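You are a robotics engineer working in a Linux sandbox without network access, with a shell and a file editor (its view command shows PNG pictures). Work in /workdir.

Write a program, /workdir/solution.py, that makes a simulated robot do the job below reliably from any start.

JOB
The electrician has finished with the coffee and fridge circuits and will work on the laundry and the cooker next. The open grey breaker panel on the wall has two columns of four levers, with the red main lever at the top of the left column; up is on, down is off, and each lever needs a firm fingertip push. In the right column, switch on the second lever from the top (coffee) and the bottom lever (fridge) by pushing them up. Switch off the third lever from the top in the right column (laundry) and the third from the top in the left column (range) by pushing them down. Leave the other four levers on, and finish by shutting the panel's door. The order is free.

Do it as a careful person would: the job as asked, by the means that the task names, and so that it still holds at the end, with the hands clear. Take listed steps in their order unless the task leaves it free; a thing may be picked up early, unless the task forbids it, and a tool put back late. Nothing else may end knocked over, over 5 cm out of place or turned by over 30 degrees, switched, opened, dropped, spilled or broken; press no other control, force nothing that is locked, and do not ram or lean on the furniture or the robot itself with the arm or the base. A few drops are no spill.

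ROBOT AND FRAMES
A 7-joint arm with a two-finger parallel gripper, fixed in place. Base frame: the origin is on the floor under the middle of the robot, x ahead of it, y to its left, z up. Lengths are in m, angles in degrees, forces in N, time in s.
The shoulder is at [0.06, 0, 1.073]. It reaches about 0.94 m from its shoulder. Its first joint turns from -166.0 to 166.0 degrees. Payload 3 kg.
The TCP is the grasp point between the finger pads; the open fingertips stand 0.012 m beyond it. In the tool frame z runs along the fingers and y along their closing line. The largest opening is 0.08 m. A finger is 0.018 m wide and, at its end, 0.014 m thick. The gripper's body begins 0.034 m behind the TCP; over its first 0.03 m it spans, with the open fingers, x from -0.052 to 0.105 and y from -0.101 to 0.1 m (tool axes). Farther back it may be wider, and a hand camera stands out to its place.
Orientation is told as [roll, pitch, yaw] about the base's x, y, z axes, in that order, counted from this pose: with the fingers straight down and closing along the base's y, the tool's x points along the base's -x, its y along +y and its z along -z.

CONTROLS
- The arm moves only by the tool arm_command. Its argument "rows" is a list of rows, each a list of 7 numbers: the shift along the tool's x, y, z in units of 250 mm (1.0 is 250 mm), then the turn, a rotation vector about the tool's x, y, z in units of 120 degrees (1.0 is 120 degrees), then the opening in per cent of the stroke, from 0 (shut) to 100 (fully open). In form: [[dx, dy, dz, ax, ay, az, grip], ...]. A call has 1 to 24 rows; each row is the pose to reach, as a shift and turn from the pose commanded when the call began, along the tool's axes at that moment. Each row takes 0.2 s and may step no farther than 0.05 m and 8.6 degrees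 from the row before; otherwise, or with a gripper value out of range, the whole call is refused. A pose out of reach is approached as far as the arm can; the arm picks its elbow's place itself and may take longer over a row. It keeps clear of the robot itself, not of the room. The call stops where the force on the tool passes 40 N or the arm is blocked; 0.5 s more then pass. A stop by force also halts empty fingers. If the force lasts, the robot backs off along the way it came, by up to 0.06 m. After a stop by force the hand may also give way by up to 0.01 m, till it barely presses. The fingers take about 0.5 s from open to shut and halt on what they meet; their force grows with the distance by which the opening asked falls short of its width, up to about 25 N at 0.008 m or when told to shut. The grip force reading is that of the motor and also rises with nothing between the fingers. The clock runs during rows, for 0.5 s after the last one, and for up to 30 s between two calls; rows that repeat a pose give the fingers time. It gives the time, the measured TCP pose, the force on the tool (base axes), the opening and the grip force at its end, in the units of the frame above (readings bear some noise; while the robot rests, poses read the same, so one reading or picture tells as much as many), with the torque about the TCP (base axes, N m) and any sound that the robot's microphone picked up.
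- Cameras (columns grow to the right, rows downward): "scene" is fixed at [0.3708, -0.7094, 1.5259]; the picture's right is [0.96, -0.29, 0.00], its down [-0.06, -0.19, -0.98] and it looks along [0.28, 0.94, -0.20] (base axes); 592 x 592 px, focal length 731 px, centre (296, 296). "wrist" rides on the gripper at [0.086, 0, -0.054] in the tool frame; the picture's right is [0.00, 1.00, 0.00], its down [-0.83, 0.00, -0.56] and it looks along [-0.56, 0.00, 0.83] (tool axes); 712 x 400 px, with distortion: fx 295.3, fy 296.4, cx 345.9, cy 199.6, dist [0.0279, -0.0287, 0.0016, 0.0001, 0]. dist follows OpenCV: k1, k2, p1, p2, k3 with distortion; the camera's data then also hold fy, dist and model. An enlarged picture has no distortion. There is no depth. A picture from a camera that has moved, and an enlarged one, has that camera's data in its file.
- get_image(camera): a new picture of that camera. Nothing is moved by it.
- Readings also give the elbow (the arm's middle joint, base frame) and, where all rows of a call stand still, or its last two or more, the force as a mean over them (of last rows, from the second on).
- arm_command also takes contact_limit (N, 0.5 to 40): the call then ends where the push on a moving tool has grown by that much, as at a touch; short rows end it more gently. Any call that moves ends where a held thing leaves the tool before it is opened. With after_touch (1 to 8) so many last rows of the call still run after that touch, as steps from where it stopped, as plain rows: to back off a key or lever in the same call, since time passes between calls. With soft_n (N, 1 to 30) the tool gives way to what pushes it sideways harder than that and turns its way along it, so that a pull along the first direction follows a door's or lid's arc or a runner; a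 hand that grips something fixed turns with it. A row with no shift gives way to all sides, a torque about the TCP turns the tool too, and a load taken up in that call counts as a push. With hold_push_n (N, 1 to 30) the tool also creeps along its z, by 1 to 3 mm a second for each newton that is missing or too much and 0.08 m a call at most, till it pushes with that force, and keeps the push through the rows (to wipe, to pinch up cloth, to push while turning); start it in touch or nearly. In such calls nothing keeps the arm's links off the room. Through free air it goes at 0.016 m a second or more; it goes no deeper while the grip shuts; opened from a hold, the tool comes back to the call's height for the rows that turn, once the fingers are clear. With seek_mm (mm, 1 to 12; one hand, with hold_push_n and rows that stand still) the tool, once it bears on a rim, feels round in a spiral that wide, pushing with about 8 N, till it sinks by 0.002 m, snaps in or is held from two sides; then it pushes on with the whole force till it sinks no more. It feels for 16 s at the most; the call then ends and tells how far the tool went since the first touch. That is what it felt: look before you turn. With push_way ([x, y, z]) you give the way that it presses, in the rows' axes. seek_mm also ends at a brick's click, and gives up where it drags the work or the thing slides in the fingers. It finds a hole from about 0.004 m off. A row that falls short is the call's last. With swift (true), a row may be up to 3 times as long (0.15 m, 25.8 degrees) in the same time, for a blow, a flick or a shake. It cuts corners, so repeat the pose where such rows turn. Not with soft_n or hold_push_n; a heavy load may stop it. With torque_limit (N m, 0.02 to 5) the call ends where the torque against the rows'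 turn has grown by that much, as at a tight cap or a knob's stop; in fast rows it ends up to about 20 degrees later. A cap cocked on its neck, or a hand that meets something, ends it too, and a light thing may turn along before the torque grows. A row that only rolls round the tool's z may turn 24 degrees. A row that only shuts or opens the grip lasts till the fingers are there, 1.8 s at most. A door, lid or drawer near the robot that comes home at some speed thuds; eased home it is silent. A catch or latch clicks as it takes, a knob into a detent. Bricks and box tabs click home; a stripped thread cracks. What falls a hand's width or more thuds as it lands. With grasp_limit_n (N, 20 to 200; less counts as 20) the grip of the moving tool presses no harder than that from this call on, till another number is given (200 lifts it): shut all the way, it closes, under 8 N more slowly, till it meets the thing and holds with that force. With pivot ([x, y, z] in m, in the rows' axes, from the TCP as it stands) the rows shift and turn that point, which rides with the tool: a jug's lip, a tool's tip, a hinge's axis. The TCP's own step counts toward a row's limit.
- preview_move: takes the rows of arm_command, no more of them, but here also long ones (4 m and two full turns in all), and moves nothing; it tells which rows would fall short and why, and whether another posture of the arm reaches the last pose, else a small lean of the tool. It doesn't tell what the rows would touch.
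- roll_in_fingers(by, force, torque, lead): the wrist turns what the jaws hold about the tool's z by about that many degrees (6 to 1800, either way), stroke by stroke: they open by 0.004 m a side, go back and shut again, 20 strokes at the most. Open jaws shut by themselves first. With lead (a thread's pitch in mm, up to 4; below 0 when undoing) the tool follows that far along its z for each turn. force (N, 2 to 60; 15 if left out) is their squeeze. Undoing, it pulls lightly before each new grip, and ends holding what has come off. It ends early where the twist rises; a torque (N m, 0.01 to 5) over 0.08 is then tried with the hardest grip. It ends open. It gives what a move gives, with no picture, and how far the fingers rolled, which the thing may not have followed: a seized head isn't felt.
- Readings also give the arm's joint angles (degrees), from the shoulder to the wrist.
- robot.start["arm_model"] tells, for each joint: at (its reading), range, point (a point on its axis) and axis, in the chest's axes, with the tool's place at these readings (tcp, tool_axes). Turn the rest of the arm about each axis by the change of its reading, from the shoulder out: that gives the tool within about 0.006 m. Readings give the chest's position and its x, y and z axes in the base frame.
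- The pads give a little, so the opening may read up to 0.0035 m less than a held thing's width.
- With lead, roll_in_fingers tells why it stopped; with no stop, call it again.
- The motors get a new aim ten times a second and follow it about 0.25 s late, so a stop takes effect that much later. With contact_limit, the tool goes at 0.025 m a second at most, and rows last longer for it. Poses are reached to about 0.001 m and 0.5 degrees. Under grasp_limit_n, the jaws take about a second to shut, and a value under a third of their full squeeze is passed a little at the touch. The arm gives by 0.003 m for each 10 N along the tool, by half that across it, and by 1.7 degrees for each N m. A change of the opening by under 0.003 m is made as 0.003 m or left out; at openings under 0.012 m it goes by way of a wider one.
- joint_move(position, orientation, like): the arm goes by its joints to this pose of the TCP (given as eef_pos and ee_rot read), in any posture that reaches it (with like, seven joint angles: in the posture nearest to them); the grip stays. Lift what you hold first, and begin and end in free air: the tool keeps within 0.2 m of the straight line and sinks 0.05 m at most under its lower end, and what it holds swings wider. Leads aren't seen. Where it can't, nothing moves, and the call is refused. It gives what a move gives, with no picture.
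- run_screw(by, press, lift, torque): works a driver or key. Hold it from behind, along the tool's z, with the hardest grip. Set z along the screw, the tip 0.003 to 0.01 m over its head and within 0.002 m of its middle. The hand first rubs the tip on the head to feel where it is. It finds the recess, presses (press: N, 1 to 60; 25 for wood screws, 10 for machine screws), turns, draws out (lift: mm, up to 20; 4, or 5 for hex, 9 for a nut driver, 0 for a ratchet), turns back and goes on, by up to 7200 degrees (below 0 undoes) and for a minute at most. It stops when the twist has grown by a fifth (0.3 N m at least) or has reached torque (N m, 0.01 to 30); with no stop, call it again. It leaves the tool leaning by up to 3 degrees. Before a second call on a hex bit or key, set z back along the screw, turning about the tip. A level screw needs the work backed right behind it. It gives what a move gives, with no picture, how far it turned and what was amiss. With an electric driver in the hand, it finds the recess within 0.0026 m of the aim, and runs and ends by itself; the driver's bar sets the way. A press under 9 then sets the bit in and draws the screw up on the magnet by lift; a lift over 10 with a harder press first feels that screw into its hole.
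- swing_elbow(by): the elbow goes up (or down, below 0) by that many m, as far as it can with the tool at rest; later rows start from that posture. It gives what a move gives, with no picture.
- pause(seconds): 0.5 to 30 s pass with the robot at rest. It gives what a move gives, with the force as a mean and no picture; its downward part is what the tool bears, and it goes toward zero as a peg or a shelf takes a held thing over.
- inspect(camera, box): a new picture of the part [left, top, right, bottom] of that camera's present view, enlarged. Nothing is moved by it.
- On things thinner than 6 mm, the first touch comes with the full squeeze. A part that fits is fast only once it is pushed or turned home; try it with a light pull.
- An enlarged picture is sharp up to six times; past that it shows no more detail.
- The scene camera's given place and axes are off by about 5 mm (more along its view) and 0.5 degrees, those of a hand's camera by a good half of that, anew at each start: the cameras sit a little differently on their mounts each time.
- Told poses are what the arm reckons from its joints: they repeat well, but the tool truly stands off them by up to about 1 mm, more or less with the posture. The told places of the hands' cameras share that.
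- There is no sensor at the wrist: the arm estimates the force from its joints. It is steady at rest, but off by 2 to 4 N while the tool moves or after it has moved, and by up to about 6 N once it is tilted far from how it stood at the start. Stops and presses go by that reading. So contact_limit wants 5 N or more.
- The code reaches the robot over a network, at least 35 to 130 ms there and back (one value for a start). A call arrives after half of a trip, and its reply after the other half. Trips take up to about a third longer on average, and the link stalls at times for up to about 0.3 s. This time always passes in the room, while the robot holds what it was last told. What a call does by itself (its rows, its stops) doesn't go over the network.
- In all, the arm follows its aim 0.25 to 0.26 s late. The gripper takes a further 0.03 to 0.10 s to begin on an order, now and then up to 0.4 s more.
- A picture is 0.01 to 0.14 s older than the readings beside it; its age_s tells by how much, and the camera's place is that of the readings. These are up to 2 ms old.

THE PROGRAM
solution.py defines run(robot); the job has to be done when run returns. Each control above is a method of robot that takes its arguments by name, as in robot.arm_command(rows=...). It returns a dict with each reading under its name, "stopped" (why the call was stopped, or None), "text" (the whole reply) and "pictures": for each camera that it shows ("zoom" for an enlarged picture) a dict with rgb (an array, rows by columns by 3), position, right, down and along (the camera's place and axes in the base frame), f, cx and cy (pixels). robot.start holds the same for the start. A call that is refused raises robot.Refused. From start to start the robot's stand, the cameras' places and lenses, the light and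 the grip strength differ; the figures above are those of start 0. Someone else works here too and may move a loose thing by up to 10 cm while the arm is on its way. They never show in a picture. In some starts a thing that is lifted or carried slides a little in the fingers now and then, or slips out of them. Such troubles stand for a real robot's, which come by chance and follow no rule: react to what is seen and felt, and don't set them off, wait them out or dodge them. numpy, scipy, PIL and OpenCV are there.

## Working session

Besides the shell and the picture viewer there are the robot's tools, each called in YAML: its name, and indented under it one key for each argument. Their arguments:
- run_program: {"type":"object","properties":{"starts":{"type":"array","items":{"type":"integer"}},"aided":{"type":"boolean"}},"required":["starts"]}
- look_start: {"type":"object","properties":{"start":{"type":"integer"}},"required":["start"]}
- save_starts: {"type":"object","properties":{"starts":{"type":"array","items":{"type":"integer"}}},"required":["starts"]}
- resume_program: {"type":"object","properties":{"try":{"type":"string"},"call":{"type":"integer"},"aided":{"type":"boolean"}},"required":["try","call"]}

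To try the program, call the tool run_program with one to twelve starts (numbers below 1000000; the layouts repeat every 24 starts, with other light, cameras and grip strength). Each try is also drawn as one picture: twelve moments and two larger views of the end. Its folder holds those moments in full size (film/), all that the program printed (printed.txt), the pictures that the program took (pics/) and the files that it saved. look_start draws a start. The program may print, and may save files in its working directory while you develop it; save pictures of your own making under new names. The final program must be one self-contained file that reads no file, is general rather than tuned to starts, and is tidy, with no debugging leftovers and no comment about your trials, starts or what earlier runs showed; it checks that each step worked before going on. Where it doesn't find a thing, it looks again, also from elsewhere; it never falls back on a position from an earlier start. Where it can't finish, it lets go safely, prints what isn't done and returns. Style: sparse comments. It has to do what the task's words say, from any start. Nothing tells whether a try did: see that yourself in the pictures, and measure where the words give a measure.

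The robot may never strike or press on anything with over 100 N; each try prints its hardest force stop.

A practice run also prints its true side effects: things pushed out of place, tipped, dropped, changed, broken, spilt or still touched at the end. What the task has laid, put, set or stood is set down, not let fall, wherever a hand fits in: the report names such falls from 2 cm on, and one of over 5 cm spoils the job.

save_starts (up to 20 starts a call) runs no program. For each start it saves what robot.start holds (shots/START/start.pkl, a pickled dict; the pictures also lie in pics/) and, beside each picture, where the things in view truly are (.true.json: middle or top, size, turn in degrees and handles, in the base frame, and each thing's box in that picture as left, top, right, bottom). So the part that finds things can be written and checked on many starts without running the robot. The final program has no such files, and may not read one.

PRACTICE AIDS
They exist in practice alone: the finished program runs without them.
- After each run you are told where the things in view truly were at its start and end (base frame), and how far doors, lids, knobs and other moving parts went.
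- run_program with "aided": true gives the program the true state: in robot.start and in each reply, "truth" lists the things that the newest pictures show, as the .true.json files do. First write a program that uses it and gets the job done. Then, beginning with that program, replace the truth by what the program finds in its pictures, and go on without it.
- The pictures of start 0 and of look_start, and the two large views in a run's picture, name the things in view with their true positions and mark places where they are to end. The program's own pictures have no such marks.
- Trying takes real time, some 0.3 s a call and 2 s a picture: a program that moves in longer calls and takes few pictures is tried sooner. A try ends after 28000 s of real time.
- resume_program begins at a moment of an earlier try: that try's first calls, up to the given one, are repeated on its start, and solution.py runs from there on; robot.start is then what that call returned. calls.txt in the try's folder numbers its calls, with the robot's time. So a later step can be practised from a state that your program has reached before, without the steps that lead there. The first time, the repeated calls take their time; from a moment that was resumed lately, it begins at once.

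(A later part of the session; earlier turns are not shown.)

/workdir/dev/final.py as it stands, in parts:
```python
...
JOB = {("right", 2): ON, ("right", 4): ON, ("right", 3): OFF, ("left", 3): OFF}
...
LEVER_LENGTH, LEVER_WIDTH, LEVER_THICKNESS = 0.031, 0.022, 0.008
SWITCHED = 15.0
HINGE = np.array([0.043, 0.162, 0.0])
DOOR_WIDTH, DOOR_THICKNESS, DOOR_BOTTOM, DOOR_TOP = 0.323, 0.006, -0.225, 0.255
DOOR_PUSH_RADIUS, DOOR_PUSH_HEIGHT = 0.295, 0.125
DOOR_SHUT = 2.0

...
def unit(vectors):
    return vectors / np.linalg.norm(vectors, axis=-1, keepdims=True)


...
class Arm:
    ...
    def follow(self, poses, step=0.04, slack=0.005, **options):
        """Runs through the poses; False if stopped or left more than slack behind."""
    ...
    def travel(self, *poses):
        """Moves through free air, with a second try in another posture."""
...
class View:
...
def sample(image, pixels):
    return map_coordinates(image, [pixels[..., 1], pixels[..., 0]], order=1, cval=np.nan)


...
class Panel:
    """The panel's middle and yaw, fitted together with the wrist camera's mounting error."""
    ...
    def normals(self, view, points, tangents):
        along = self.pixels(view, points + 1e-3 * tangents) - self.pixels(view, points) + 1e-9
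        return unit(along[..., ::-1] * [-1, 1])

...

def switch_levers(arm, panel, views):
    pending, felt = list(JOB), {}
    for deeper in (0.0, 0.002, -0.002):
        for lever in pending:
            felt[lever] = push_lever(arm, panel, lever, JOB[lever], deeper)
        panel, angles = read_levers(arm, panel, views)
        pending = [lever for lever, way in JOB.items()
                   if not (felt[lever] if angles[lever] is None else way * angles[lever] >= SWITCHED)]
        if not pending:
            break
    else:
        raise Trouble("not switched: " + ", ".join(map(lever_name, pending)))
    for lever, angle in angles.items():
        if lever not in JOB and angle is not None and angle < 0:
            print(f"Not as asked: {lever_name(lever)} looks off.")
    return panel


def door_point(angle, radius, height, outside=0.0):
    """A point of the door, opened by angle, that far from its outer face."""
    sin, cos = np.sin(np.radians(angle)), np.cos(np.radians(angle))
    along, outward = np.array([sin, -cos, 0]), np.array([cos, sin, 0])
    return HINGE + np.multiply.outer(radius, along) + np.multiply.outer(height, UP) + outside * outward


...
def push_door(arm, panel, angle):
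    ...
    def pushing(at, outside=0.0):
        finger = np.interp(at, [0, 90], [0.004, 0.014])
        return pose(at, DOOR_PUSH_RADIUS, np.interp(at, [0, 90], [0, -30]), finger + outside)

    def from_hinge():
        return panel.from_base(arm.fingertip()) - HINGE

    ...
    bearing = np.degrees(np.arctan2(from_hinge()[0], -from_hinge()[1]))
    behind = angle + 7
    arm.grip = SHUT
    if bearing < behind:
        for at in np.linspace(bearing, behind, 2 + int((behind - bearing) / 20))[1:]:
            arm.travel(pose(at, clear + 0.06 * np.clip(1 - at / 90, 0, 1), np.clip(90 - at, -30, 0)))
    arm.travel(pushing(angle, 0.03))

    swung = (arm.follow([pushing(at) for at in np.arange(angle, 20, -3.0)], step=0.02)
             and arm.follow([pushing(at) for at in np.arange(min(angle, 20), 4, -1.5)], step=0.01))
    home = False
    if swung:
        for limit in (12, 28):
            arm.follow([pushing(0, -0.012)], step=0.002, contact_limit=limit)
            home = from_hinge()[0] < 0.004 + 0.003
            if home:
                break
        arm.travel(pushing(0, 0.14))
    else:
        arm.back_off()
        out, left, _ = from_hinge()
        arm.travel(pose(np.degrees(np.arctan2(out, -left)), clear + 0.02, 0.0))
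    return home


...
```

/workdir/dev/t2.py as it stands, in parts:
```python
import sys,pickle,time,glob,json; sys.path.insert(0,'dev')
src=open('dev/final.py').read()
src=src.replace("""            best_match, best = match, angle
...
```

```bash
cd /workdir && for s in 3 4 5; do echo == $s; tail -n 14 runs/005_start$s/trace.txt; done
```

```text
== 3
arm_command 134.0 [0.4411, -0.2995, 1.3871] [3.2, 4.4, 1.9] [62.4, -78.4, -48.2, 99.0, -30.3, 86.0, -35.9] [-0.0242, -0.2929, 1.1901] []
swing_elbow 136.9 [0.4415, -0.3, 1.3873] [2.1, 3.8, -0.5] [-14.3, -14.8, -37.3, 97.3, 45.3, 94.9, -87.9] [0.0311, -0.044, 1.395] ['out of reach, approached as far as the arm can: row 1']
arm_command 140.5 [0.4072, -0.0954, 1.463] [1.5, 3.6, 2.6] [-10.9, -57.2, -5.2, 134.5, 16.5, 40.3, -22.5] [-0.1579, 0.0339, 1.3131] []
arm_command 142.3 [0.3529, 0.0249, 1.4629] [0.0, 4.3, 2.9] [-6.4, -69.3, 5.4, 138.9, 8.8, 45.3, -3.4] [-0.204, 0.037, 1.262] []
arm_command 144.2 [0.3419, 0.1529, 1.4636] [0.1, 4.9, 2.1] [-3.9, -68.2, 19.2, 134.9, 6.4, 47.1, 13.1] [-0.202, 0.045, 1.263] []
arm_command 146.6 [0.3615, 0.2805, 1.4636] [0.6, 4.1, 2.7] [1.2, -47.5, 35.5, 114.9, -25.8, 64.4, 57.3] [-0.129, 0.044, 1.336] []
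arm_command 148.4 [0.4193, 0.3936, 1.4636] [1.1, 5.9, 2.1] [-28.4, -24.6, 74.1, 83.2, -39.3, 86.0, 74.1] [-0.0, 0.1229, 1.37] []
arm_command 150.1 [0.492, 0.3495, 1.4637] [-0.3, 3.3, 1.3] [-31.5, -20.5, 71.1, 85.4, -42.0, 78.7, 72.3] [0.0281, 0.1111, 1.3781] []
arm_command 155.5 [0.4831, -0.0025, 1.4638] [1.2, 6.3, 3.5] [5.9, -45.7, -1.0, 127.8, -34.1, 39.6, 36.7] [-0.108, -0.019, 1.3531] []
arm_command 158.3 [0.6168, -0.1113, 1.4638] [0.6, 4.4, 3.1] [23.1, -25.5, -28.2, 112.4, -19.9, 25.9, 9.1] [0.0102, -0.0642, 1.389] []
arm_command 161.2 [0.6963, -0.1317, 1.4637] [1.1, 6.3, 1.3] [39.8, -11.6, -47.0, 98.4, 2.7, 24.8, -12.3] [0.0921, -0.052, 1.3939] []
arm_command 165.2 [0.7223, -0.1348, 1.4643] [-2.7, 4.2, 1.8] [43.8, -4.5, -53.7, 92.2, 16.1, 26.9, -21.6] [0.1231, -0.0312, 1.392] ['heard: click', "stopped in row 17: the force on the tool changed by as much as was asked; the commanded pose now lies on the row's line, as far along as the tool got"]
arm_command 167.1 [0.5827, -0.1343, 1.4633] [0.8, 5.6, 2.7] [25.8, -32.6, -31.7, 116.2, -11.5, 27.3, -5.7] [-0.0209, -0.0869, 1.377] []
arm_command 169.5 [0.4412, -0.2996, 1.3872] [2.7, 1.8, 1.5] [46.3, -59.1, -56.6, 100.6, -6.3, 79.0, -52.7] [-0.062, -0.2269, 1.2742] []
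== 4
arm_command 131.3 [0.442, -0.1982, 1.3886] [1.8, 1.9, 0.2] [-23.9, -28.0, -18.5, 112.3, 44.9, 86.4, -81.9] [-0.0231, 0.0078, 1.389] []
swing_elbow 132.4 [0.4422, -0.1982, 1.3886] [1.9, 2.2, 0.2] [-23.9, -28.0, -18.5, 112.3, 45.0, 86.4, -82.0] [-0.0231, 0.0078, 1.389] ['out of reach, approached as far as the arm can: row 1']
arm_command 135.8 [0.4078, 0.006, 1.4638] [1.8, 2.1, 1.1] [-66.2, -73.3, 20.4, 131.0, 68.6, 71.6, -43.8] [-0.0271, 0.268, 1.238] []
arm_command 137.6 [0.3537, 0.1276, 1.4639] [3.1, 1.1, 0.5] [-62.0, -87.8, 19.7, 130.2, 65.4, 78.6, -28.9] [-0.0621, 0.289, 1.1629] []
arm_command 139.4 [0.3429, 0.2555, 1.4636] [2.5, 1.0, -0.3] [-54.7, -90.7, 27.1, 121.9, 61.6, 76.5, -11.8] [-0.093, 0.2802, 1.142] []
arm_command 141.3 [0.3631, 0.3826, 1.4638] [0.5, 3.0, 1.2] [-60.8, -86.6, 36.1, 96.7, 46.9, 82.3, 18.9] [-0.05, 0.2959, 1.1579] []
arm_command 143.2 [0.4219, 0.4965, 1.4641] [2.0, 1.6, 1.6] [-82.7, -70.5, 44.1, 47.2, 43.1, 101.0, 43.9] [0.081, 0.2831, 1.2339] []
arm_command 144.8 [0.4943, 0.4515, 1.464] [2.2, 1.5, 1.7] [-85.3, -72.3, 46.4, 57.0, 44.1, 91.5, 39.0] [0.096, 0.2879, 1.2233] []
arm_command 150.2 [0.4832, 0.0997, 1.4644] [2.2, 2.5, 0.8] [-66.7, -74.6, 36.7, 121.1, 55.5, 57.8, -12.0] [-0.0079, 0.283, 1.221] []
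arm_command 153.1 [0.616, -0.0108, 1.4639] [1.6, 1.9, 0.2] [-75.6, -46.8, 47.8, 109.8, 64.2, 44.4, -33.2] [0.0711, 0.202, 1.3299] []
arm_command 156.1 [0.6965, -0.0318, 1.464] [1.2, 1.7, 1.1] [-88.6, -33.7, 62.8, 96.6, 63.3, 40.8, -37.0] [0.13, 0.1461, 1.357] []
arm_command 159.6 [0.7216, -0.0328, 1.4642] [0.5, 2.8, 1.1] [-94.8, -30.5, 70.2, 91.8, 61.4, 39.6, -36.0] [0.1491, 0.1292, 1.3601] ['heard: click', 'stops so far: 1, the hardest at 40 N', 'stopped in row 15: the force on the tool passed its limit at 40 N (the readings are from after the stop); the commanded pose is now the measured one']
arm_command 161.4 [0.5823, -0.0339, 1.4644] [2.6, 2.3, 0.8] [-69.3, -45.6, 39.6, 114.0, 68.0, 49.3, -43.9] [0.0449, 0.188, 1.3388] ['stops so far: 1, the hardest at 40 N']
arm_command 163.9 [0.4408, -0.1979, 1.3889] [1.8, 0.6, -0.2] [-58.0, -25.9, 4.5, 110.9, 56.5, 97.0, -88.8] [0.0318, 0.058, 1.393] ['stops so far: 1, the hardest at 40 N']
== 5
arm_command 124.3 [0.4433, -0.2503, 1.3877] [2.2, -2.9, -1.3] [51.1, -68.8, -50.2, 108.0, -17.1, 76.2, -41.3] [-0.0639, -0.2538, 1.2362] []
swing_elbow 126.6 [0.4435, -0.2499, 1.3876] [2.0, -1.2, -1.0] [-10.7, -23.7, -33.0, 105.7, 41.1, 87.6, -83.2] [-0.0111, -0.0319, 1.3901] ['out of reach, approached as far as the arm can: row 1']
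arm_command 130.1 [0.4094, -0.0447, 1.4649] [0.5, -0.5, -3.4] [-7.3, -58.8, -1.3, 135.7, 10.9, 38.9, -13.2] [-0.1658, 0.0269, 1.307] []
arm_command 131.9 [0.3554, 0.0763, 1.4649] [1.7, -1.6, -2.7] [-4.8, -68.2, 10.9, 137.6, 7.0, 45.0, 3.6] [-0.2012, 0.0381, 1.2649] []
arm_command 133.6 [0.3445, 0.2046, 1.464] [0.8, -0.7, -2.7] [-0.8, -63.7, 23.6, 131.2, 0.3, 47.3, 22.8] [-0.189, 0.0359, 1.281] []
arm_command 135.8 [0.3643, 0.332, 1.4646] [2.1, -0.5, -2.6] [-1.7, -40.9, 42.9, 106.7, -28.3, 69.1, 62.4] [-0.0988, 0.061, 1.3511] []
arm_command 137.6 [0.423, 0.4459, 1.4647] [0.5, -0.2, -3.1] [-51.5, -30.1, 91.9, 68.8, -31.8, 89.4, 70.5] [0.025, 0.1773, 1.345] []
arm_command 139.1 [0.4956, 0.401, 1.4641] [-0.4, -0.4, -3.2] [-54.8, -27.0, 89.5, 73.7, -32.9, 80.7, 68.8] [0.045, 0.1639, 1.355] []
arm_command 144.5 [0.4844, 0.0481, 1.4648] [0.3, 1.0, -3.0] [4.3, -44.2, 5.7, 125.9, -33.7, 42.2, 41.7] [-0.102, -0.004, 1.357] []
arm_command 147.2 [0.6172, -0.0608, 1.4652] [1.3, -0.4, -3.2] [17.5, -24.9, -19.3, 113.4, -21.5, 26.1, 14.8] [0.009, -0.0451, 1.3919] []
arm_command 150.1 [0.699, -0.0822, 1.4651] [1.2, -0.9, -2.9] [29.3, -10.6, -33.6, 99.7, -1.1, 24.1, -5.2] [0.0912, -0.0351, 1.3962] []
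arm_command 153.7 [0.722, -0.0837, 1.4645] [-3.1, -0.4, -3.6] [31.2, -5.5, -36.8, 94.6, 7.4, 25.4, -12.0] [0.116, -0.0241, 1.3939] ['heard: click', "stopped in row 15: the force on the tool changed by as much as was asked; the commanded pose now lies on the row's line, as far along as the tool got"]
arm_command 155.4 [0.5846, -0.0841, 1.4648] [2.2, -0.4, -2.7] [20.3, -31.3, -23.4, 117.9, -11.4, 26.0, -0.2] [-0.022, -0.065, 1.3821] []
arm_command 157.8 [0.4435, -0.2499, 1.3859] [0.7, -2.2, -2.4] [42.5, -59.7, -52.0, 108.9, -4.7, 73.6, -49.9] [-0.0781, -0.2151, 1.2761] []
```

View /workdir/runs/005_start4/film.png

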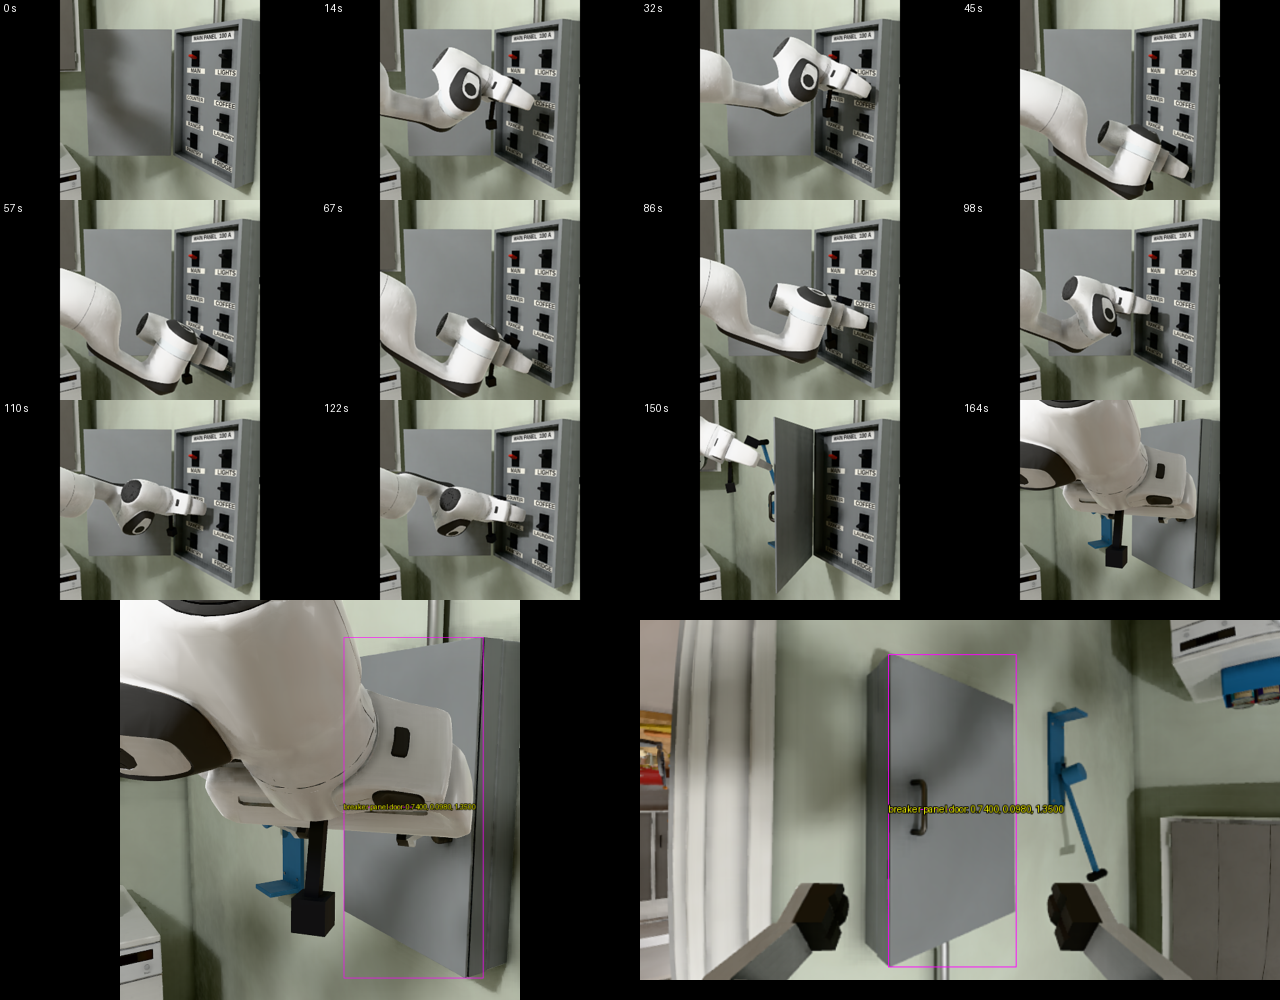

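```bash
cd /workdir && cp dev/final.py dev/final_v1.py && python3 - <<'E'
s=open('dev/final.py').read()
s=s.replace('''SWITCHED = 15.0
''','''LEVER_OVER, LEVER_AT_STOP = 10.0, 22.0
''')
s=s.replace('''def switch_levers(arm, panel, views):
''','''def is_switched(way, angle, stop_felt):
    """A felt stop wants the picture only to agree; without it the picture has to show the stop."""
    if angle is None:
        return stop_felt
    return way * angle >= (LEVER_OVER if stop_felt else LEVER_AT_STOP)


def switch_levers(arm, panel, views):
''')
s=s.replace('''        pending = [lever for lever, way in JOB.items()
                   if not (felt[lever] if angles[lever] is None else way * angles[lever] >= SWITCHED)]
''','''        pending = [lever for lever, way in JOB.items() if not is_switched(way, angles[lever], felt[lever])]
''')
s=s.replace('''    swung = (arm.follow([pushing(at) for at in np.arange(angle, 20, -3.0)], step=0.02)
             and arm.follow([pushing(at) for at in np.arange(min(angle, 20), 4, -1.5)], step=0.01))
    home = False
    if swung:
        for limit in (12, 28):
            arm.follow([pushing(0, -0.012)], step=0.002, contact_limit=limit)
            home = from_hinge()[0] < 0.004 + 0.003
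            if home:
                break
        arm.travel(pushing(0, 0.14))
''','''    swung = (arm.follow([pushing(at) for at in np.arange(angle, 20, -3.0)], step=0.02)
             and arm.follow([pushing(at) for at in np.arange(min(angle, 20), 4, -1.5)], step=0.01))
    home = False
    if swung:
        arm.follow([pushing(0, 0.004)], step=0.002, contact_limit=12)
        for limit in (8, 28):
            arm.follow([pushing(0, -0.010)], step=0.0006, contact_limit=limit)
            home = from_hinge()[0] < FINGER_ON_DOOR + 0.003
            if home:
                break
        arm.travel(pushing(0, 0.14))
''')
s=s.replace('''finger = np.interp(at, [0, 90], [0.004, 0.014])''','''finger = np.interp(at, [0, 90], [FINGER_ON_DOOR, 0.014])''')
s=s.replace('''DOOR_PUSH_RADIUS, DOOR_PUSH_HEIGHT = 0.295, 0.125
''','''DOOR_PUSH_RADIUS, DOOR_PUSH_HEIGHT, FINGER_ON_DOOR = 0.295, 0.125, 0.004
''')
open('dev/final.py','w').write(s)
E
diff dev/final_v1.py dev/final.py; cat dev/final.py dev/debug_tail.py > solution.py
cat > dev/t3.py <<'E'
import sys,pickle,glob,numpy as np
sys.path.insert(0,'dev')
import final as F
def scores(panel,view):
    parts = np.linspace(0.1, 0.95, 48)
    radii = np.array([parts, parts, np.ones_like(parts)]) * F.DOOR_WIDTH
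    heights = F.DOOR_BOTTOM + (F.DOOR_TOP - F.DOOR_BOTTOM) * np.array([0 * parts, 0 * parts + 1, parts])
    out=[]
    A=np.arange(0,150,0.25)
    for angle in A:
        points = F.door_point(angle, radii, heights, -F.DOOR_THICKNESS / 2)
        pixels = panel.pixels(view, points)
        step = 1.5 * panel.normals(view, points, F.unit(points[:, -1:] - points[:, :1]))
        change = np.nan_to_num(F.sample(view.shade, pixels + step) - F.sample(view.shade, pixels - step))
        contrast = np.abs(change.reshape(-1, 6).mean(1))
        out.append((contrast / (contrast + 0.06)).mean())
    return A,np.array(out)
for d in sys.argv[1:]:
    pics,log=pickle.load(open(d+'/data.pkl','rb'))
    for k,(_,state,i) in enumerate(log):
        A,S=scores(F.Panel(state),F.View(pics[i]))
        ok=A>=(45 if k==0 else 0)
        b=np.where(ok,S,0).argmax()
        far=ok&(abs(A-A[b])>4)
        print(d,k,'best %.2f at %.2f'%(S[b],A[b]),'runner-up %.2f at %.1f'%(S[far].max(),A[far][S[far].argmax()]), np.round(S[:14:2],2) if k else '')
E
python3 dev/t3.py runs/005_start*
```

```text
21c21
< SWITCHED = 15.0
---
> LEVER_OVER, LEVER_AT_STOP = 10.0, 22.0
24c24
< DOOR_PUSH_RADIUS, DOOR_PUSH_HEIGHT = 0.295, 0.125
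---
> DOOR_PUSH_RADIUS, DOOR_PUSH_HEIGHT, FINGER_ON_DOOR = 0.295, 0.125, 0.004
388a389,395
> def is_switched(way, angle, stop_felt):
>     """A felt stop wants the picture only to agree; without it the picture has to show the stop."""
>     if angle is None:
>         return stop_felt
>     return way * angle >= (LEVER_OVER if stop_felt else LEVER_AT_STOP)
> 
> 
395,396c402
<         pending = [lever for lever, way in JOB.items()
<                    if not (felt[lever] if angles[lever] is None else way * angles[lever] >= SWITCHED)]
---
>         pending = [lever for lever, way in JOB.items() if not is_switched(way, angles[lever], felt[lever])]
446c452
<         finger = np.interp(at, [0, 90], [0.004, 0.014])
---
>         finger = np.interp(at, [0, 90], [FINGER_ON_DOOR, 0.014])
465,467c471,474
<         for limit in (12, 28):
<             arm.follow([pushing(0, -0.012)], step=0.002, contact_limit=limit)
<             home = from_hinge()[0] < 0.004 + 0.003
---
>         arm.follow([pushing(0, 0.004)], step=0.002, contact_limit=12)
>         for limit in (8, 28):
>             arm.follow([pushing(0, -0.010)], step=0.0006, contact_limit=limit)
>             home = from_hinge()[0] < FINGER_ON_DOOR + 0.003
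runs/005_start3 0 best 0.60 at 119.75 runner-up 0.34 at 76.8 
runs/005_start3 1 best 0.80 at 0.75 runner-up 0.45 at 149.8 [0.68 0.8  0.79 0.74 0.6  0.41 0.37]
runs/005_start4 0 best 0.67 at 120.00 runner-up 0.35 at 76.5 
runs/005_start4 1 best 0.79 at 0.75 runner-up 0.46 at 149.8 [0.71 0.77 0.79 0.71 0.58 0.41 0.36]
runs/005_start5 0 best 0.64 at 120.00 runner-up 0.32 at 75.0 
runs/005_start5 1 best 0.81 at 0.75 runner-up 0.44 at 147.2 [0.62 0.8  0.8  0.71 0.63 0.46 0.35]
```

run_program:
  starts: [4,12,13,14,15,16,17,18]

```text
start 4: the program ran to its end; ended at 165 s after 107 calls; force stops 0; side effects: none; picture: runs/006_start4/film.png
truly, at the start (base frame, m): coffee breaker middle [0.765, 0.025, 1.378], turned to -25.0 degrees (shut -25.0, open 25.0); fridge breaker middle [0.765, 0.025, 1.178], turned to -25.0 degrees (shut -25.0, open 25.0); laundry breaker middle [0.765, 0.025, 1.292], turned to 25.0 degrees (shut -25.0, open 25.0); range breaker middle [0.765, 0.175, 1.292], turned to 25.0 degrees (shut -25.0, open 25.0); breaker panel door middle [0.594, 0.342, 1.35], turned to 120.0 degrees (shut 0.0, open 120.0)
truly, at the end (base frame, m): breaker panel door middle [0.74, 0.098, 1.35], turned to -0.0 degrees (shut 0.0, open 120.0)
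truly, parts that move: coffee breaker turns from -25 (shut) to 25 (open) degrees: -25 at the start, -25 to 25 on the way, 25 at the end; fridge breaker turns from -25 (shut) to 25 (open) degrees: -25 at the start, -25 to 25 on the way, 25 at the end; laundry breaker turns from -25 (shut) to 25 (open) degrees: 25 at the start, -25 to 25 on the way, -25 at the end; range breaker turns from -25 (shut) to 25 (open) degrees: 25 at the start, -25 to 25 on the way, -25 at the end; breaker panel door turns from 0 (shut) to 120 (open) degrees: 120 at the start, -0 to 120 on the way, -0 at the end; lights breaker turns from -25 (shut) to 25 (open) degrees: 25 at the start, 25 to 25 on the way, 25 at the end; counter breaker turns from -25 (shut) to 25 (open) degrees: 25 at the start, 25 to 25 on the way, 25 at the end; main breaker turns from -25 (shut) to 25 (open) degrees: 25 at the start, 25 to 25 on the way, 25 at the end
   swing_elbow 4.7 [0.4019, 0.0011, 1.4252] ['out of reach, approached as far as the arm can: row 1']
fit 1 [0.7812 0.0976 1.3354 0.3354] hits 0.93
fit 3 [0.7798 0.0992 1.3346 0.2295] hits 0.90
push ('right', 2) True max force 16.6 [12.6, -12.1, -9.7, 111.8, -28.7, 21.9, 30.5]
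push ('right', 4) True max force 19.9 [-7.5, -3.3, 2.6, 122.3, -88.0, 2.3, 89.6]
push ('right', 3) True max force 19.2 [-0.9, -9.0, -3.5, 117.0, -88.6, 3.4, 88.9]
push ('left', 3) True max force 20.6 [-0.2, -3.2, 25.5, 113.2, 78.9, -9.2, -74.3]
fit 4 [0.7799 0.0991 1.3347 0.1938] hits 0.86
levers [26, 27, -21, 26, 26, 27, -25, 26]
door 120.0
   swing_elbow 131.4 [0.4413, -0.1988, 1.388] ['out of reach, approached as far as the arm can: row 1']
   arm_command 157.9 [0.7188, -0.0329, 1.464] ['heard: click']
   arm_command 160.2 [0.722, -0.0333, 1.4646] ['stopped in row 8: the force on the tool changed by as much as was asked; the commanded pos']
push_door True max force 4.6
door 0.75
Done: coffee and fridge are on, laundry and range are off, the door is shut.

start 12: the program ran to its end; ended at 155 s after 106 calls; force stops 0; side effects: none; picture: runs/006_start12/film.png
truly, at the start (base frame, m): coffee breaker middle [0.765, -0.075, 1.378], turned to -25.0 degrees (shut -25.0, open 25.0); fridge breaker middle [0.765, -0.075, 1.178], turned to -25.0 degrees (shut -25.0, open 25.0); laundry breaker middle [0.765, -0.075, 1.292], turned to 25.0 degrees (shut -25.0, open 25.0); range breaker middle [0.765, 0.075, 1.292], turned to 25.0 degrees (shut -25.0, open 25.0); breaker panel door middle [0.594, 0.242, 1.35], turned to 120.0 degrees (shut 0.0, open 120.0)
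truly, at the end (base frame, m): breaker panel door middle [0.74, -0.002, 1.35], turned to -0.0 degrees (shut 0.0, open 120.0)
truly, parts that move: coffee breaker turns from -25 (shut) to 25 (open) degrees: -25 at the start, -25 to 25 on the way, 25 at the end; fridge breaker turns from -25 (shut) to 25 (open) degrees: -25 at the start, -25 to 25 on the way, 25 at the end; laundry breaker turns from -25 (shut) to 25 (open) degrees: 25 at the start, -25 to 25 on the way, -25 at the end; range breaker turns from -25 (shut) to 25 (open) degrees: 25 at the start, -25 to 25 on the way, -25 at the end; breaker panel door turns from 0 (shut) to 120 (open) degrees: 120 at the start, -0 to 120 on the way, -0 at the end; counter breaker turns from -25 (shut) to 25 (open) degrees: 25 at the start, 25 to 25 on the way, 25 at the end; main breaker turns from -25 (shut) to 25 (open) degrees: 25 at the start, 25 to 25 on the way, 25 at the end; lights breaker turns from -25 (shut) to 25 (open) degrees: 25 at the start, 25 to 25 on the way, 25 at the end
   swing_elbow 3.7 [0.4013, 0.0004, 1.4234] ['out of reach, approached as far as the arm can: row 1']
fit 1 [ 7.7540e-01 -3.0000e-04  1.3321e+00  1.4770e-01] hits 0.97
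fit 3 [ 7.8080e-01 -7.0000e-04  1.3341e+00  1.9460e-01] hits 0.95
push ('right', 2) True max force 22.3 [19.4, -12.5, -24.6, 112.5, -16.6, 18.4, 12.7]
push ('right', 4) True max force 17.7 [14.6, -1.9, -13.9, 130.5, 39.2, -12.1, -34.8]
push ('right', 3) True max force 34.4 [-74.2, -18.7, 69.2, 114.9, 95.6, 3.8, -78.5]
push ('left', 3) True max force 26.7 [-60.4, -21.8, 63.0, 116.7, 99.8, 19.1, -85.5]
fit 4 [ 7.8130e-01 -8.0000e-04  1.3343e+00  1.1590e-01] hits 0.86
levers [27, 25, -21, 26, 27, 25, -26, 26]
door 120.0
   swing_elbow 123.6 [0.4427, -0.2987, 1.3865] ['out of reach, approached as far as the arm can: row 1']
   arm_command 148.7 [0.7197, -0.1344, 1.4646] ['heard: click']
   arm_command 151.0 [0.7222, -0.134, 1.4653] ['stopped in row 9: the force on the tool changed by as much as was asked; the commanded pos']
push_door True max force 8.7
door 0.5
Done: coffee and fridge are on, laundry and range are off, the door is shut.

start 13: the program ran to its end; ended at 169 s after 110 calls; force stops 0; side effects: none; picture: runs/006_start13/film.png
truly, at the start (base frame, m): coffee breaker middle [0.766, 0.025, 1.378], turned to -25.0 degrees (shut -25.0, open 25.0); fridge breaker middle [0.766, 0.025, 1.178], turned to -25.0 degrees (shut -25.0, open 25.0); laundry breaker middle [0.766, 0.025, 1.292], turned to 25.0 degrees (shut -25.0, open 25.0); range breaker middle [0.766, 0.175, 1.292], turned to 25.0 degrees (shut -25.0, open 25.0); breaker panel door middle [0.594, 0.341, 1.35], turned to 120.0 degrees (shut 0.0, open 120.0); lights breaker middle [0.766, 0.025, 1.492], turned to 25.0 degrees (shut -25.0, open 25.0)
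truly, at the end (base frame, m): breaker panel door middle [0.74, 0.098, 1.35], turned to -0.0 degrees (shut 0.0, open 120.0)
truly, parts that move: coffee breaker turns from -25 (shut) to 25 (open) degrees: -25 at the start, -25 to 25 on the way, 25 at the end; fridge breaker turns from -25 (shut) to 25 (open) degrees: -25 at the start, -25 to 25 on the way, 25 at the end; laundry breaker turns from -25 (shut) to 25 (open) degrees: 25 at the start, -25 to 25 on the way, -25 at the end; range breaker turns from -25 (shut) to 25 (open) degrees: 25 at the start, -25 to 25 on the way, -25 at the end; breaker panel door turns from 0 (shut) to 120 (open) degrees: 120 at the start, -0 to 120 on the way, -0 at the end; lights breaker turns from -25 (shut) to 25 (open) degrees: 25 at the start, 25 to 25 on the way, 25 at the end; counter breaker turns from -25 (shut) to 25 (open) degrees: 25 at the start, 25 to 25 on the way, 25 at the end; main breaker turns from -25 (shut) to 25 (open) degrees: 25 at the start, 25 to 25 on the way, 25 at the end
   swing_elbow 3.9 [0.4016, -0.0, 1.4246] ['out of reach, approached as far as the arm can: row 1']
fit 1 [ 0.7837  0.0932  1.3322 -0.1624] hits 0.89
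fit 3 [ 0.7796  0.1003  1.3337 -0.0727] hits 0.88
push ('right', 2) True max force 28.4 [5.6, -12.0, -3.1, 111.9, -27.1, 21.6, 30.0]
push ('right', 4) True max force 28.6 [-14.7, -3.7, 10.0, 122.6, -87.2, 2.7, 89.3]
push ('right', 3) True max force 17.6 [-12.5, -9.2, 7.3, 117.1, -87.2, 2.2, 89.4]
push ('left', 3) True max force 13.5 [34.6, -3.3, -8.7, 116.2, 65.2, -11.6, -61.9]
fit 4 [ 0.7793  0.1003  1.3336 -0.1239] hits 0.85
levers [26, 22, -25, 25, 28, 26, -25, 25]
door 120.25
   swing_elbow 135.0 [0.4407, -0.1965, 1.3877] ['out of reach, approached as far as the arm can: row 1']
   arm_command 161.1 [0.7178, -0.0327, 1.4633] ['heard: click']
   arm_command 164.2 [0.722, -0.0322, 1.4636] ['stopped in row 12: the force on the tool changed by as much as was asked; the commanded po']
push_door True max force 6.2
door 0.75
Done: coffee and fridge are on, laundry and range are off, the door is shut.

start 14: the program ran to its end; ended at 143 s after 104 calls; force stops 0; side effects: none; picture: runs/006_start14/film.png
truly, at the start (base frame, m): coffee breaker middle [0.515, 0.225, 1.378], turned to -25.0 degrees (shut -25.0, open 25.0); fridge breaker middle [0.515, 0.225, 1.178], turned to -25.0 degrees (shut -25.0, open 25.0); laundry breaker middle [0.515, 0.225, 1.292], turned to 25.0 degrees (shut -25.0, open 25.0); range breaker middle [0.515, 0.375, 1.292], turned to 25.0 degrees (shut -25.0, open 25.0); breaker panel door middle [0.344, 0.542, 1.35], turned to 120.0 degrees (shut 0.0, open 120.0); lights breaker middle [0.515, 0.225, 1.492], turned to 25.0 degrees (shut -25.0, open 25.0); main breaker middle [0.515, 0.375, 1.492], turned to 25.0 degrees (shut -25.0, open 25.0); counter breaker middle [0.515, 0.375, 1.392], turned to 25.0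 degrees (shut -25.0, open 25.0); pantry breaker middle [0.515, 0.375, 1.192], turned to 25.0 degrees (shut -25.0, open 25.0)
truly, at the end (base frame, m): coffee breaker middle [0.515, 0.225, 1.392], turned to 25.0 degrees (shut -25.0, open 25.0); fridge breaker middle [0.515, 0.225, 1.192], turned to 25.0 degrees (shut -25.0, open 25.0); laundry breaker middle [0.515, 0.225, 1.278], turned to -25.0 degrees (shut -25.0, open 25.0); range breaker middle [0.515, 0.375, 1.278], turned to -25.0 degrees (shut -25.0, open 25.0); breaker panel door middle [0.344, 0.542, 1.35], turned to 120.0 degrees (shut 0.0, open 120.0); lights breaker middle [0.515, 0.225, 1.492], turned to 25.0 degrees (shut -25.0, open 25.0); counter breaker middle [0.515, 0.375, 1.392], turned to 25.0 degrees (shut -25.0, open 25.0); main breaker middle [0.515, 0.375, 1.492], turned to 25.0 degrees (shut -25.0, open 25.0)
truly, parts that move: coffee breaker turns from -25 (shut) to 25 (open) degrees: -25 at the start, -25 to 25 on the way, 25 at the end; fridge breaker turns from -25 (shut) to 25 (open) degrees: -25 at the start, -25 to 25 on the way, 25 at the end; laundry breaker turns from -25 (shut) to 25 (open) degrees: 25 at the start, -25 to 25 on the way, -25 at the end; range breaker turns from -25 (shut) to 25 (open) degrees: 25 at the start, -25 to 25 on the way, -25 at the end; breaker panel door turns from 0 (shut) to 120 (open) degrees: 120 at the start, 120 to 120 on the way, 120 at the end; lights breaker turns from -25 (shut) to 25 (open) degrees: 25 at the start, 25 to 25 on the way, 25 at the end; main breaker turns from -25 (shut) to 25 (open) degrees: 25 at the start, 25 to 25 on the way, 25 at the end; counter breaker turns from -25 (shut) to 25 (open) degrees: 25 at the start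, 25 to 25 on the way, 25 at the end
   swing_elbow 3.9 [0.4021, -0.0009, 1.424] ['out of reach, approached as far as the arm can: row 1']
   swing_elbow 7.4 [0.3976, -0.0685, 1.4211] ['out of reach, approached as far as the arm can: row 1']
fit 1 [ 0.5288  0.299   1.3328 -0.0473] hits 0.72
fit 3 [0.529  0.3019 1.3338 0.1136] hits 0.71
push ('right', 2) True max force 35.9 [23.2, -41.7, 13.4, 130.9, -41.0, 48.9, 61.0]
push ('right', 4) True max force 33.1 [13.1, -42.2, 21.9, 154.6, -56.4, 28.3, 86.4]
push ('right', 3) True max force 19.8 [12.0, -47.4, 21.1, 146.9, -57.8, 31.1, 81.7]
push ('left', 3) True max force 29.0 [12.6, -32.3, 27.0, 135.7, -65.0, 16.3, 84.6]
fit 4 [0.5292 0.302  1.3339 0.0917] hits 0.71
levers [27, 22, -27, 25, 30, 25, -27, 25]
door 120.0
   swing_elbow 135.1 [0.1916, 0.0038, 1.3877] ['out of reach, approached as far as the arm can: row 1']
   arm_command 138.2 [0.17, 0.1333, 1.436] ['out of reach, approached as far as the arm can: row 5 (row 5: the arm would meet the robot']
   swing_elbow 141.4 [0.1694, 0.1328, 1.4364] ['out of reach, approached as far as the arm can: row 1']
   arm_command 142.2 [0.1701, 0.1337, 1.4364] ['out of reach, approached as far as the arm can: row 1 (row 1: the arm would meet the robot']
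Not done: shutting the door. Reason: a pose is out of reach
   arm_command 143.0 [0.1668, 0.1331, 1.438] ['out of reach, approached as far as the arm can: row 1 (row 1: the arm would meet the robot']

start 15: the program ran to its end; ended at 163 s after 110 calls; force stops 0; side effects: none; picture: runs/006_start15/film.png
truly, at the start (base frame, m): coffee breaker middle [0.765, 0.025, 1.378], turned to -25.0 degrees (shut -25.0, open 25.0); fridge breaker middle [0.765, 0.025, 1.178], turned to -25.0 degrees (shut -25.0, open 25.0); laundry breaker middle [0.765, 0.025, 1.292], turned to 25.0 degrees (shut -25.0, open 25.0); range breaker middle [0.765, 0.175, 1.292], turned to 25.0 degrees (shut -25.0, open 25.0); breaker panel door middle [0.594, 0.342, 1.35], turned to 120.0 degrees (shut 0.0, open 120.0)
truly, at the end (base frame, m): breaker panel door middle [0.74, 0.098, 1.35], turned to -0.0 degrees (shut 0.0, open 120.0)
truly, parts that move: coffee breaker turns from -25 (shut) to 25 (open) degrees: -25 at the start, -25 to 25 on the way, 25 at the end; fridge breaker turns from -25 (shut) to 25 (open) degrees: -25 at the start, -25 to 25 on the way, 25 at the end; laundry breaker turns from -25 (shut) to 25 (open) degrees: 25 at the start, -25 to 25 on the way, -25 at the end; range breaker turns from -25 (shut) to 25 (open) degrees: 25 at the start, -25 to 25 on the way, -25 at the end; breaker panel door turns from 0 (shut) to 120 (open) degrees: 120 at the start, -0 to 120 on the way, -0 at the end; lights breaker turns from -25 (shut) to 25 (open) degrees: 25 at the start, 25 to 25 on the way, 25 at the end; counter breaker turns from -25 (shut) to 25 (open) degrees: 25 at the start, 25 to 25 on the way, 25 at the end; main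 breaker turns from -25 (shut) to 25 (open) degrees: 25 at the start, 25 to 25 on the way, 25 at the end
   swing_elbow 3.8 [0.4013, -0.0013, 1.425] ['out of reach, approached as far as the arm can: row 1']
fit 1 [0.7762 0.0981 1.3367 0.2293] hits 0.95
fit 3 [0.7805 0.1011 1.3351 0.0774] hits 0.93
push ('right', 2) True max force 20.3 [6.9, -11.8, -4.3, 111.8, -27.6, 21.4, 30.4]
push ('right', 4) True max force 25.1 [-12.8, -3.4, 8.0, 122.2, -87.6, 2.6, 89.7]
push ('right', 3) True max force 28.6 [-10.5, -8.9, 5.6, 116.7, -87.1, 2.5, 88.9]
push ('left', 3) True max force 20.6 [36.5, -3.4, -11.3, 117.0, 59.9, -11.3, -56.9]
fit 4 [0.7803 0.1012 1.335  0.0856] hits 0.88
levers [26, 21, -23, 25, 26, 27, -26, 25]
door 120.25
   swing_elbow 130.3 [0.4453, -0.1989, 1.3861] ['out of reach, approached as far as the arm can: row 1']
   arm_command 156.9 [0.7206, -0.0312, 1.4646] ['heard: click']
   arm_command 159.0 [0.7218, -0.0312, 1.4648] ['stopped in row 7: the force on the tool changed by as much as was asked; the commanded pos']
push_door True max force 2.3
door 0.75
Done: coffee and fridge are on, laundry and range are off, the door is shut.

start 16: the program ran to its end; ended at 166 s after 110 calls; force stops 1, the hardest at 40 N; side effects: none; picture: runs/006_start16/film.png
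truly, at the start (base frame, m): coffee breaker middle [0.765, -0.025, 1.378], turned to -25.0 degrees (shut -25.0, open 25.0); fridge breaker middle [0.765, -0.025, 1.178], turned to -25.0 degrees (shut -25.0, open 25.0); laundry breaker middle [0.765, -0.025, 1.292], turned to 25.0 degrees (shut -25.0, open 25.0); range breaker middle [0.766, 0.125, 1.292], turned to 25.0 degrees (shut -25.0, open 25.0); breaker panel door middle [0.594, 0.291, 1.35], turned to 120.0 degrees (shut 0.0, open 120.0)
truly, at the end (base frame, m): breaker panel door middle [0.74, 0.048, 1.35], turned to -0.0 degrees (shut 0.0, open 120.0)
truly, parts that move: coffee breaker turns from -25 (shut) to 25 (open) degrees: -25 at the start, -25 to 25 on the way, 25 at the end; fridge breaker turns from -25 (shut) to 25 (open) degrees: -25 at the start, -25 to 25 on the way, 25 at the end; laundry breaker turns from -25 (shut) to 25 (open) degrees: 25 at the start, -25 to 25 on the way, -25 at the end; range breaker turns from -25 (shut) to 25 (open) degrees: 25 at the start, -25 to 25 on the way, -25 at the end; breaker panel door turns from 0 (shut) to 120 (open) degrees: 120 at the start, -0 to 120 on the way, -0 at the end; lights breaker turns from -25 (shut) to 25 (open) degrees: 25 at the start, 25 to 25 on the way, 25 at the end; counter breaker turns from -25 (shut) to 25 (open) degrees: 25 at the start, 25 to 25 on the way, 25 at the end; main breaker turns from -25 (shut) to 25 (open) degrees: 25 at the start, 25 to 25 on the way, 25 at the end
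   swing_elbow 3.9 [0.4016, -0.0002, 1.4251] ['out of reach, approached as far as the arm can: row 1']
fit 1 [0.7855 0.0483 1.333  0.0501] hits 0.97
fit 3 [0.7792 0.0518 1.3344 0.0526] hits 0.91
push ('right', 2) True max force 22.6 [14.5, -12.6, -15.6, 112.5, -23.6, 20.2, 22.9]
push ('right', 4) True max force 24.6 [-11.9, -2.6, 1.1, 121.7, -88.2, -2.5, 86.8]
push ('right', 3) True max force 21.8 [-7.9, -7.9, -2.9, 115.8, -90.0, -2.7, 88.9]
push ('left', 3) True max force 27.8 [46.5, -8.1, -38.5, 125.6, -24.3, -11.7, 17.0]
fit 4 [0.7792 0.052  1.3344 0.0911] hits 0.83
levers [20, 21, -25, 23, 26, 19, -28, 24]
door 119.5
   swing_elbow 133.2 [0.4425, -0.2459, 1.3887] ['out of reach, approached as far as the arm can: row 1']
   arm_command 159.6 [0.7181, -0.0807, 1.4649] ['heard: click']
   arm_command 161.6 [0.7219, -0.0798, 1.4652] ['stops so far: 1, the hardest at 40 N', 'stopped in row 8: the force on the tool passed its limit at 40 N (the readings are from af']
   arm_command 163.4 [0.5813, -0.0813, 1.4642] ['stops so far: 1, the hardest at 40 N']
push_door True max force 3.3
   arm_command 165.9 [0.4409, -0.2468, 1.3882] ['stops so far: 1, the hardest at 40 N']
door 1.0
Done: coffee and fridge are on, laundry and range are off, the door is shut.

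start 17: the program ran to its end; ended at 157 s after 106 calls; force stops 0; side effects: none; picture: runs/006_start17/film.png
truly, at the start (base frame, m): coffee breaker middle [0.765, 0.025, 1.378], turned to -25.0 degrees (shut -25.0, open 25.0); fridge breaker middle [0.765, 0.025, 1.178], turned to -25.0 degrees (shut -25.0, open 25.0); laundry breaker middle [0.765, 0.025, 1.292], turned to 25.0 degrees (shut -25.0, open 25.0); range breaker middle [0.765, 0.175, 1.292], turned to 25.0 degrees (shut -25.0, open 25.0); breaker panel door middle [0.594, 0.342, 1.35], turned to 120.0 degrees (shut 0.0, open 120.0)
truly, at the end (base frame, m): breaker panel door middle [0.74, 0.098, 1.35], turned to -0.0 degrees (shut 0.0, open 120.0)
truly, parts that move: coffee breaker turns from -25 (shut) to 25 (open) degrees: -25 at the start, -25 to 25 on the way, 25 at the end; fridge breaker turns from -25 (shut) to 25 (open) degrees: -25 at the start, -25 to 25 on the way, 25 at the end; laundry breaker turns from -25 (shut) to 25 (open) degrees: 25 at the start, -25 to 25 on the way, -25 at the end; range breaker turns from -25 (shut) to 25 (open) degrees: 25 at the start, -25 to 25 on the way, -25 at the end; breaker panel door turns from 0 (shut) to 120 (open) degrees: 120 at the start, -0 to 120 on the way, -0 at the end; lights breaker turns from -25 (shut) to 25 (open) degrees: 25 at the start, 25 to 25 on the way, 25 at the end; counter breaker turns from -25 (shut) to 25 (open) degrees: 25 at the start, 25 to 25 on the way, 25 at the end; main breaker turns from -25 (shut) to 25 (open) degrees: 25 at the start, 25 to 25 on the way, 25 at the end
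   swing_elbow 3.8 [0.4011, 0.0003, 1.4236] ['out of reach, approached as far as the arm can: row 1']
fit 1 [0.7815 0.0977 1.3371 0.4583] hits 0.75
fit 3 [0.7806 0.1003 1.3347 0.287 ] hits 0.74
push ('right', 2) True max force 20.1 [6.4, -11.7, -4.0, 111.7, -26.1, 21.4, 28.7]
push ('right', 4) True max force 23.8 [-14.2, -3.2, 9.1, 122.2, -87.2, 2.0, 88.8]
push ('right', 3) True max force 25.5 [-11.1, -8.9, 6.0, 116.8, -87.1, 2.3, 88.7]
push ('left', 3) True max force 18.3 [48.2, -3.4, -22.1, 115.4, 68.3, -11.5, -65.8]
fit 4 [0.7802 0.1005 1.3346 0.1525] hits 0.66
levers [20, 22, -23, 25, 30, 27, -24, 25]
door 119.75
   swing_elbow 124.2 [0.4415, -0.1983, 1.385] ['out of reach, approached as far as the arm can: row 1']
   arm_command 150.2 [0.7183, -0.0335, 1.4641] ['heard: click']
   arm_command 153.2 [0.7223, -0.0333, 1.4645] ['stopped in row 12: the force on the tool changed by as much as was asked; the commanded po']
push_door True max force 7.3
door 0.75
Done: coffee and fridge are on, laundry and range are off, the door is shut.

start 18: the program ran to its end; ended at 169 s after 110 calls; force stops 0; side effects: none; picture: runs/006_start18/film.png
truly, at the start (base frame, m): coffee breaker middle [0.765, -0.025, 1.378], turned to -25.0 degrees (shut -25.0, open 25.0); fridge breaker middle [0.765, -0.025, 1.178], turned to -25.0 degrees (shut -25.0, open 25.0); laundry breaker middle [0.765, -0.025, 1.292], turned to 25.0 degrees (shut -25.0, open 25.0); range breaker middle [0.765, 0.125, 1.292], turned to 25.0 degrees (shut -25.0, open 25.0); breaker panel door middle [0.594, 0.292, 1.35], turned to 120.0 degrees (shut 0.0, open 120.0)
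truly, at the end (base frame, m): breaker panel door middle [0.74, 0.048, 1.35], turned to -0.0 degrees (shut 0.0, open 120.0)
truly, parts that move: coffee breaker turns from -25 (shut) to 25 (open) degrees: -25 at the start, -25 to 25 on the way, 25 at the end; fridge breaker turns from -25 (shut) to 25 (open) degrees: -25 at the start, -25 to 25 on the way, 25 at the end; laundry breaker turns from -25 (shut) to 25 (open) degrees: 25 at the start, -25 to 25 on the way, -25 at the end; range breaker turns from -25 (shut) to 25 (open) degrees: 25 at the start, -25 to 25 on the way, -25 at the end; breaker panel door turns from 0 (shut) to 120 (open) degrees: 120 at the start, -0 to 120 on the way, -0 at the end; lights breaker turns from -25 (shut) to 25 (open) degrees: 25 at the start, 25 to 25 on the way, 25 at the end; counter breaker turns from -25 (shut) to 25 (open) degrees: 25 at the start, 25 to 25 on the way, 25 at the end; main breaker turns from -25 (shut) to 25 (open) degrees: 25 at the start, 25 to 25 on the way, 25 at the end
   swing_elbow 4.2 [0.4018, 0.0006, 1.4255] ['out of reach, approached as far as the arm can: row 1']
fit 1 [0.7818 0.0491 1.3352 0.1626] hits 0.92
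fit 3 [ 0.7801  0.0498  1.3333 -0.035 ] hits 0.91
push ('right', 2) True max force 23.1 [10.7, -12.3, -12.3, 112.8, -22.4, 19.3, 22.1]
push ('right', 4) True max force 29.2 [-15.6, -2.2, 4.6, 121.0, -91.6, -2.6, 90.3]
push ('right', 3) True max force 22.9 [-10.5, -7.9, -0.6, 116.1, -88.1, -2.9, 87.1]
push ('left', 3) True max force 21.3 [47.3, -8.0, -40.3, 125.1, -29.0, -11.9, 21.3]
fit 4 [ 0.7798  0.0497  1.3333 -0.1083] hits 0.84
levers [23, 22, -22, 26, 26, 26, -22, 27]
door 119.75
   swing_elbow 136.0 [0.4404, -0.2467, 1.3875] ['out of reach, approached as far as the arm can: row 1']
   arm_command 161.8 [0.7176, -0.0832, 1.4639] ['heard: click']
   arm_command 164.8 [0.722, -0.0825, 1.4638] ['stopped in row 12: the force on the tool changed by as much as was asked; the commanded po']
push_door True max force 7.4
door 0.5
Done: coffee and fridge are on, laundry and range are off, the door is shut.
```

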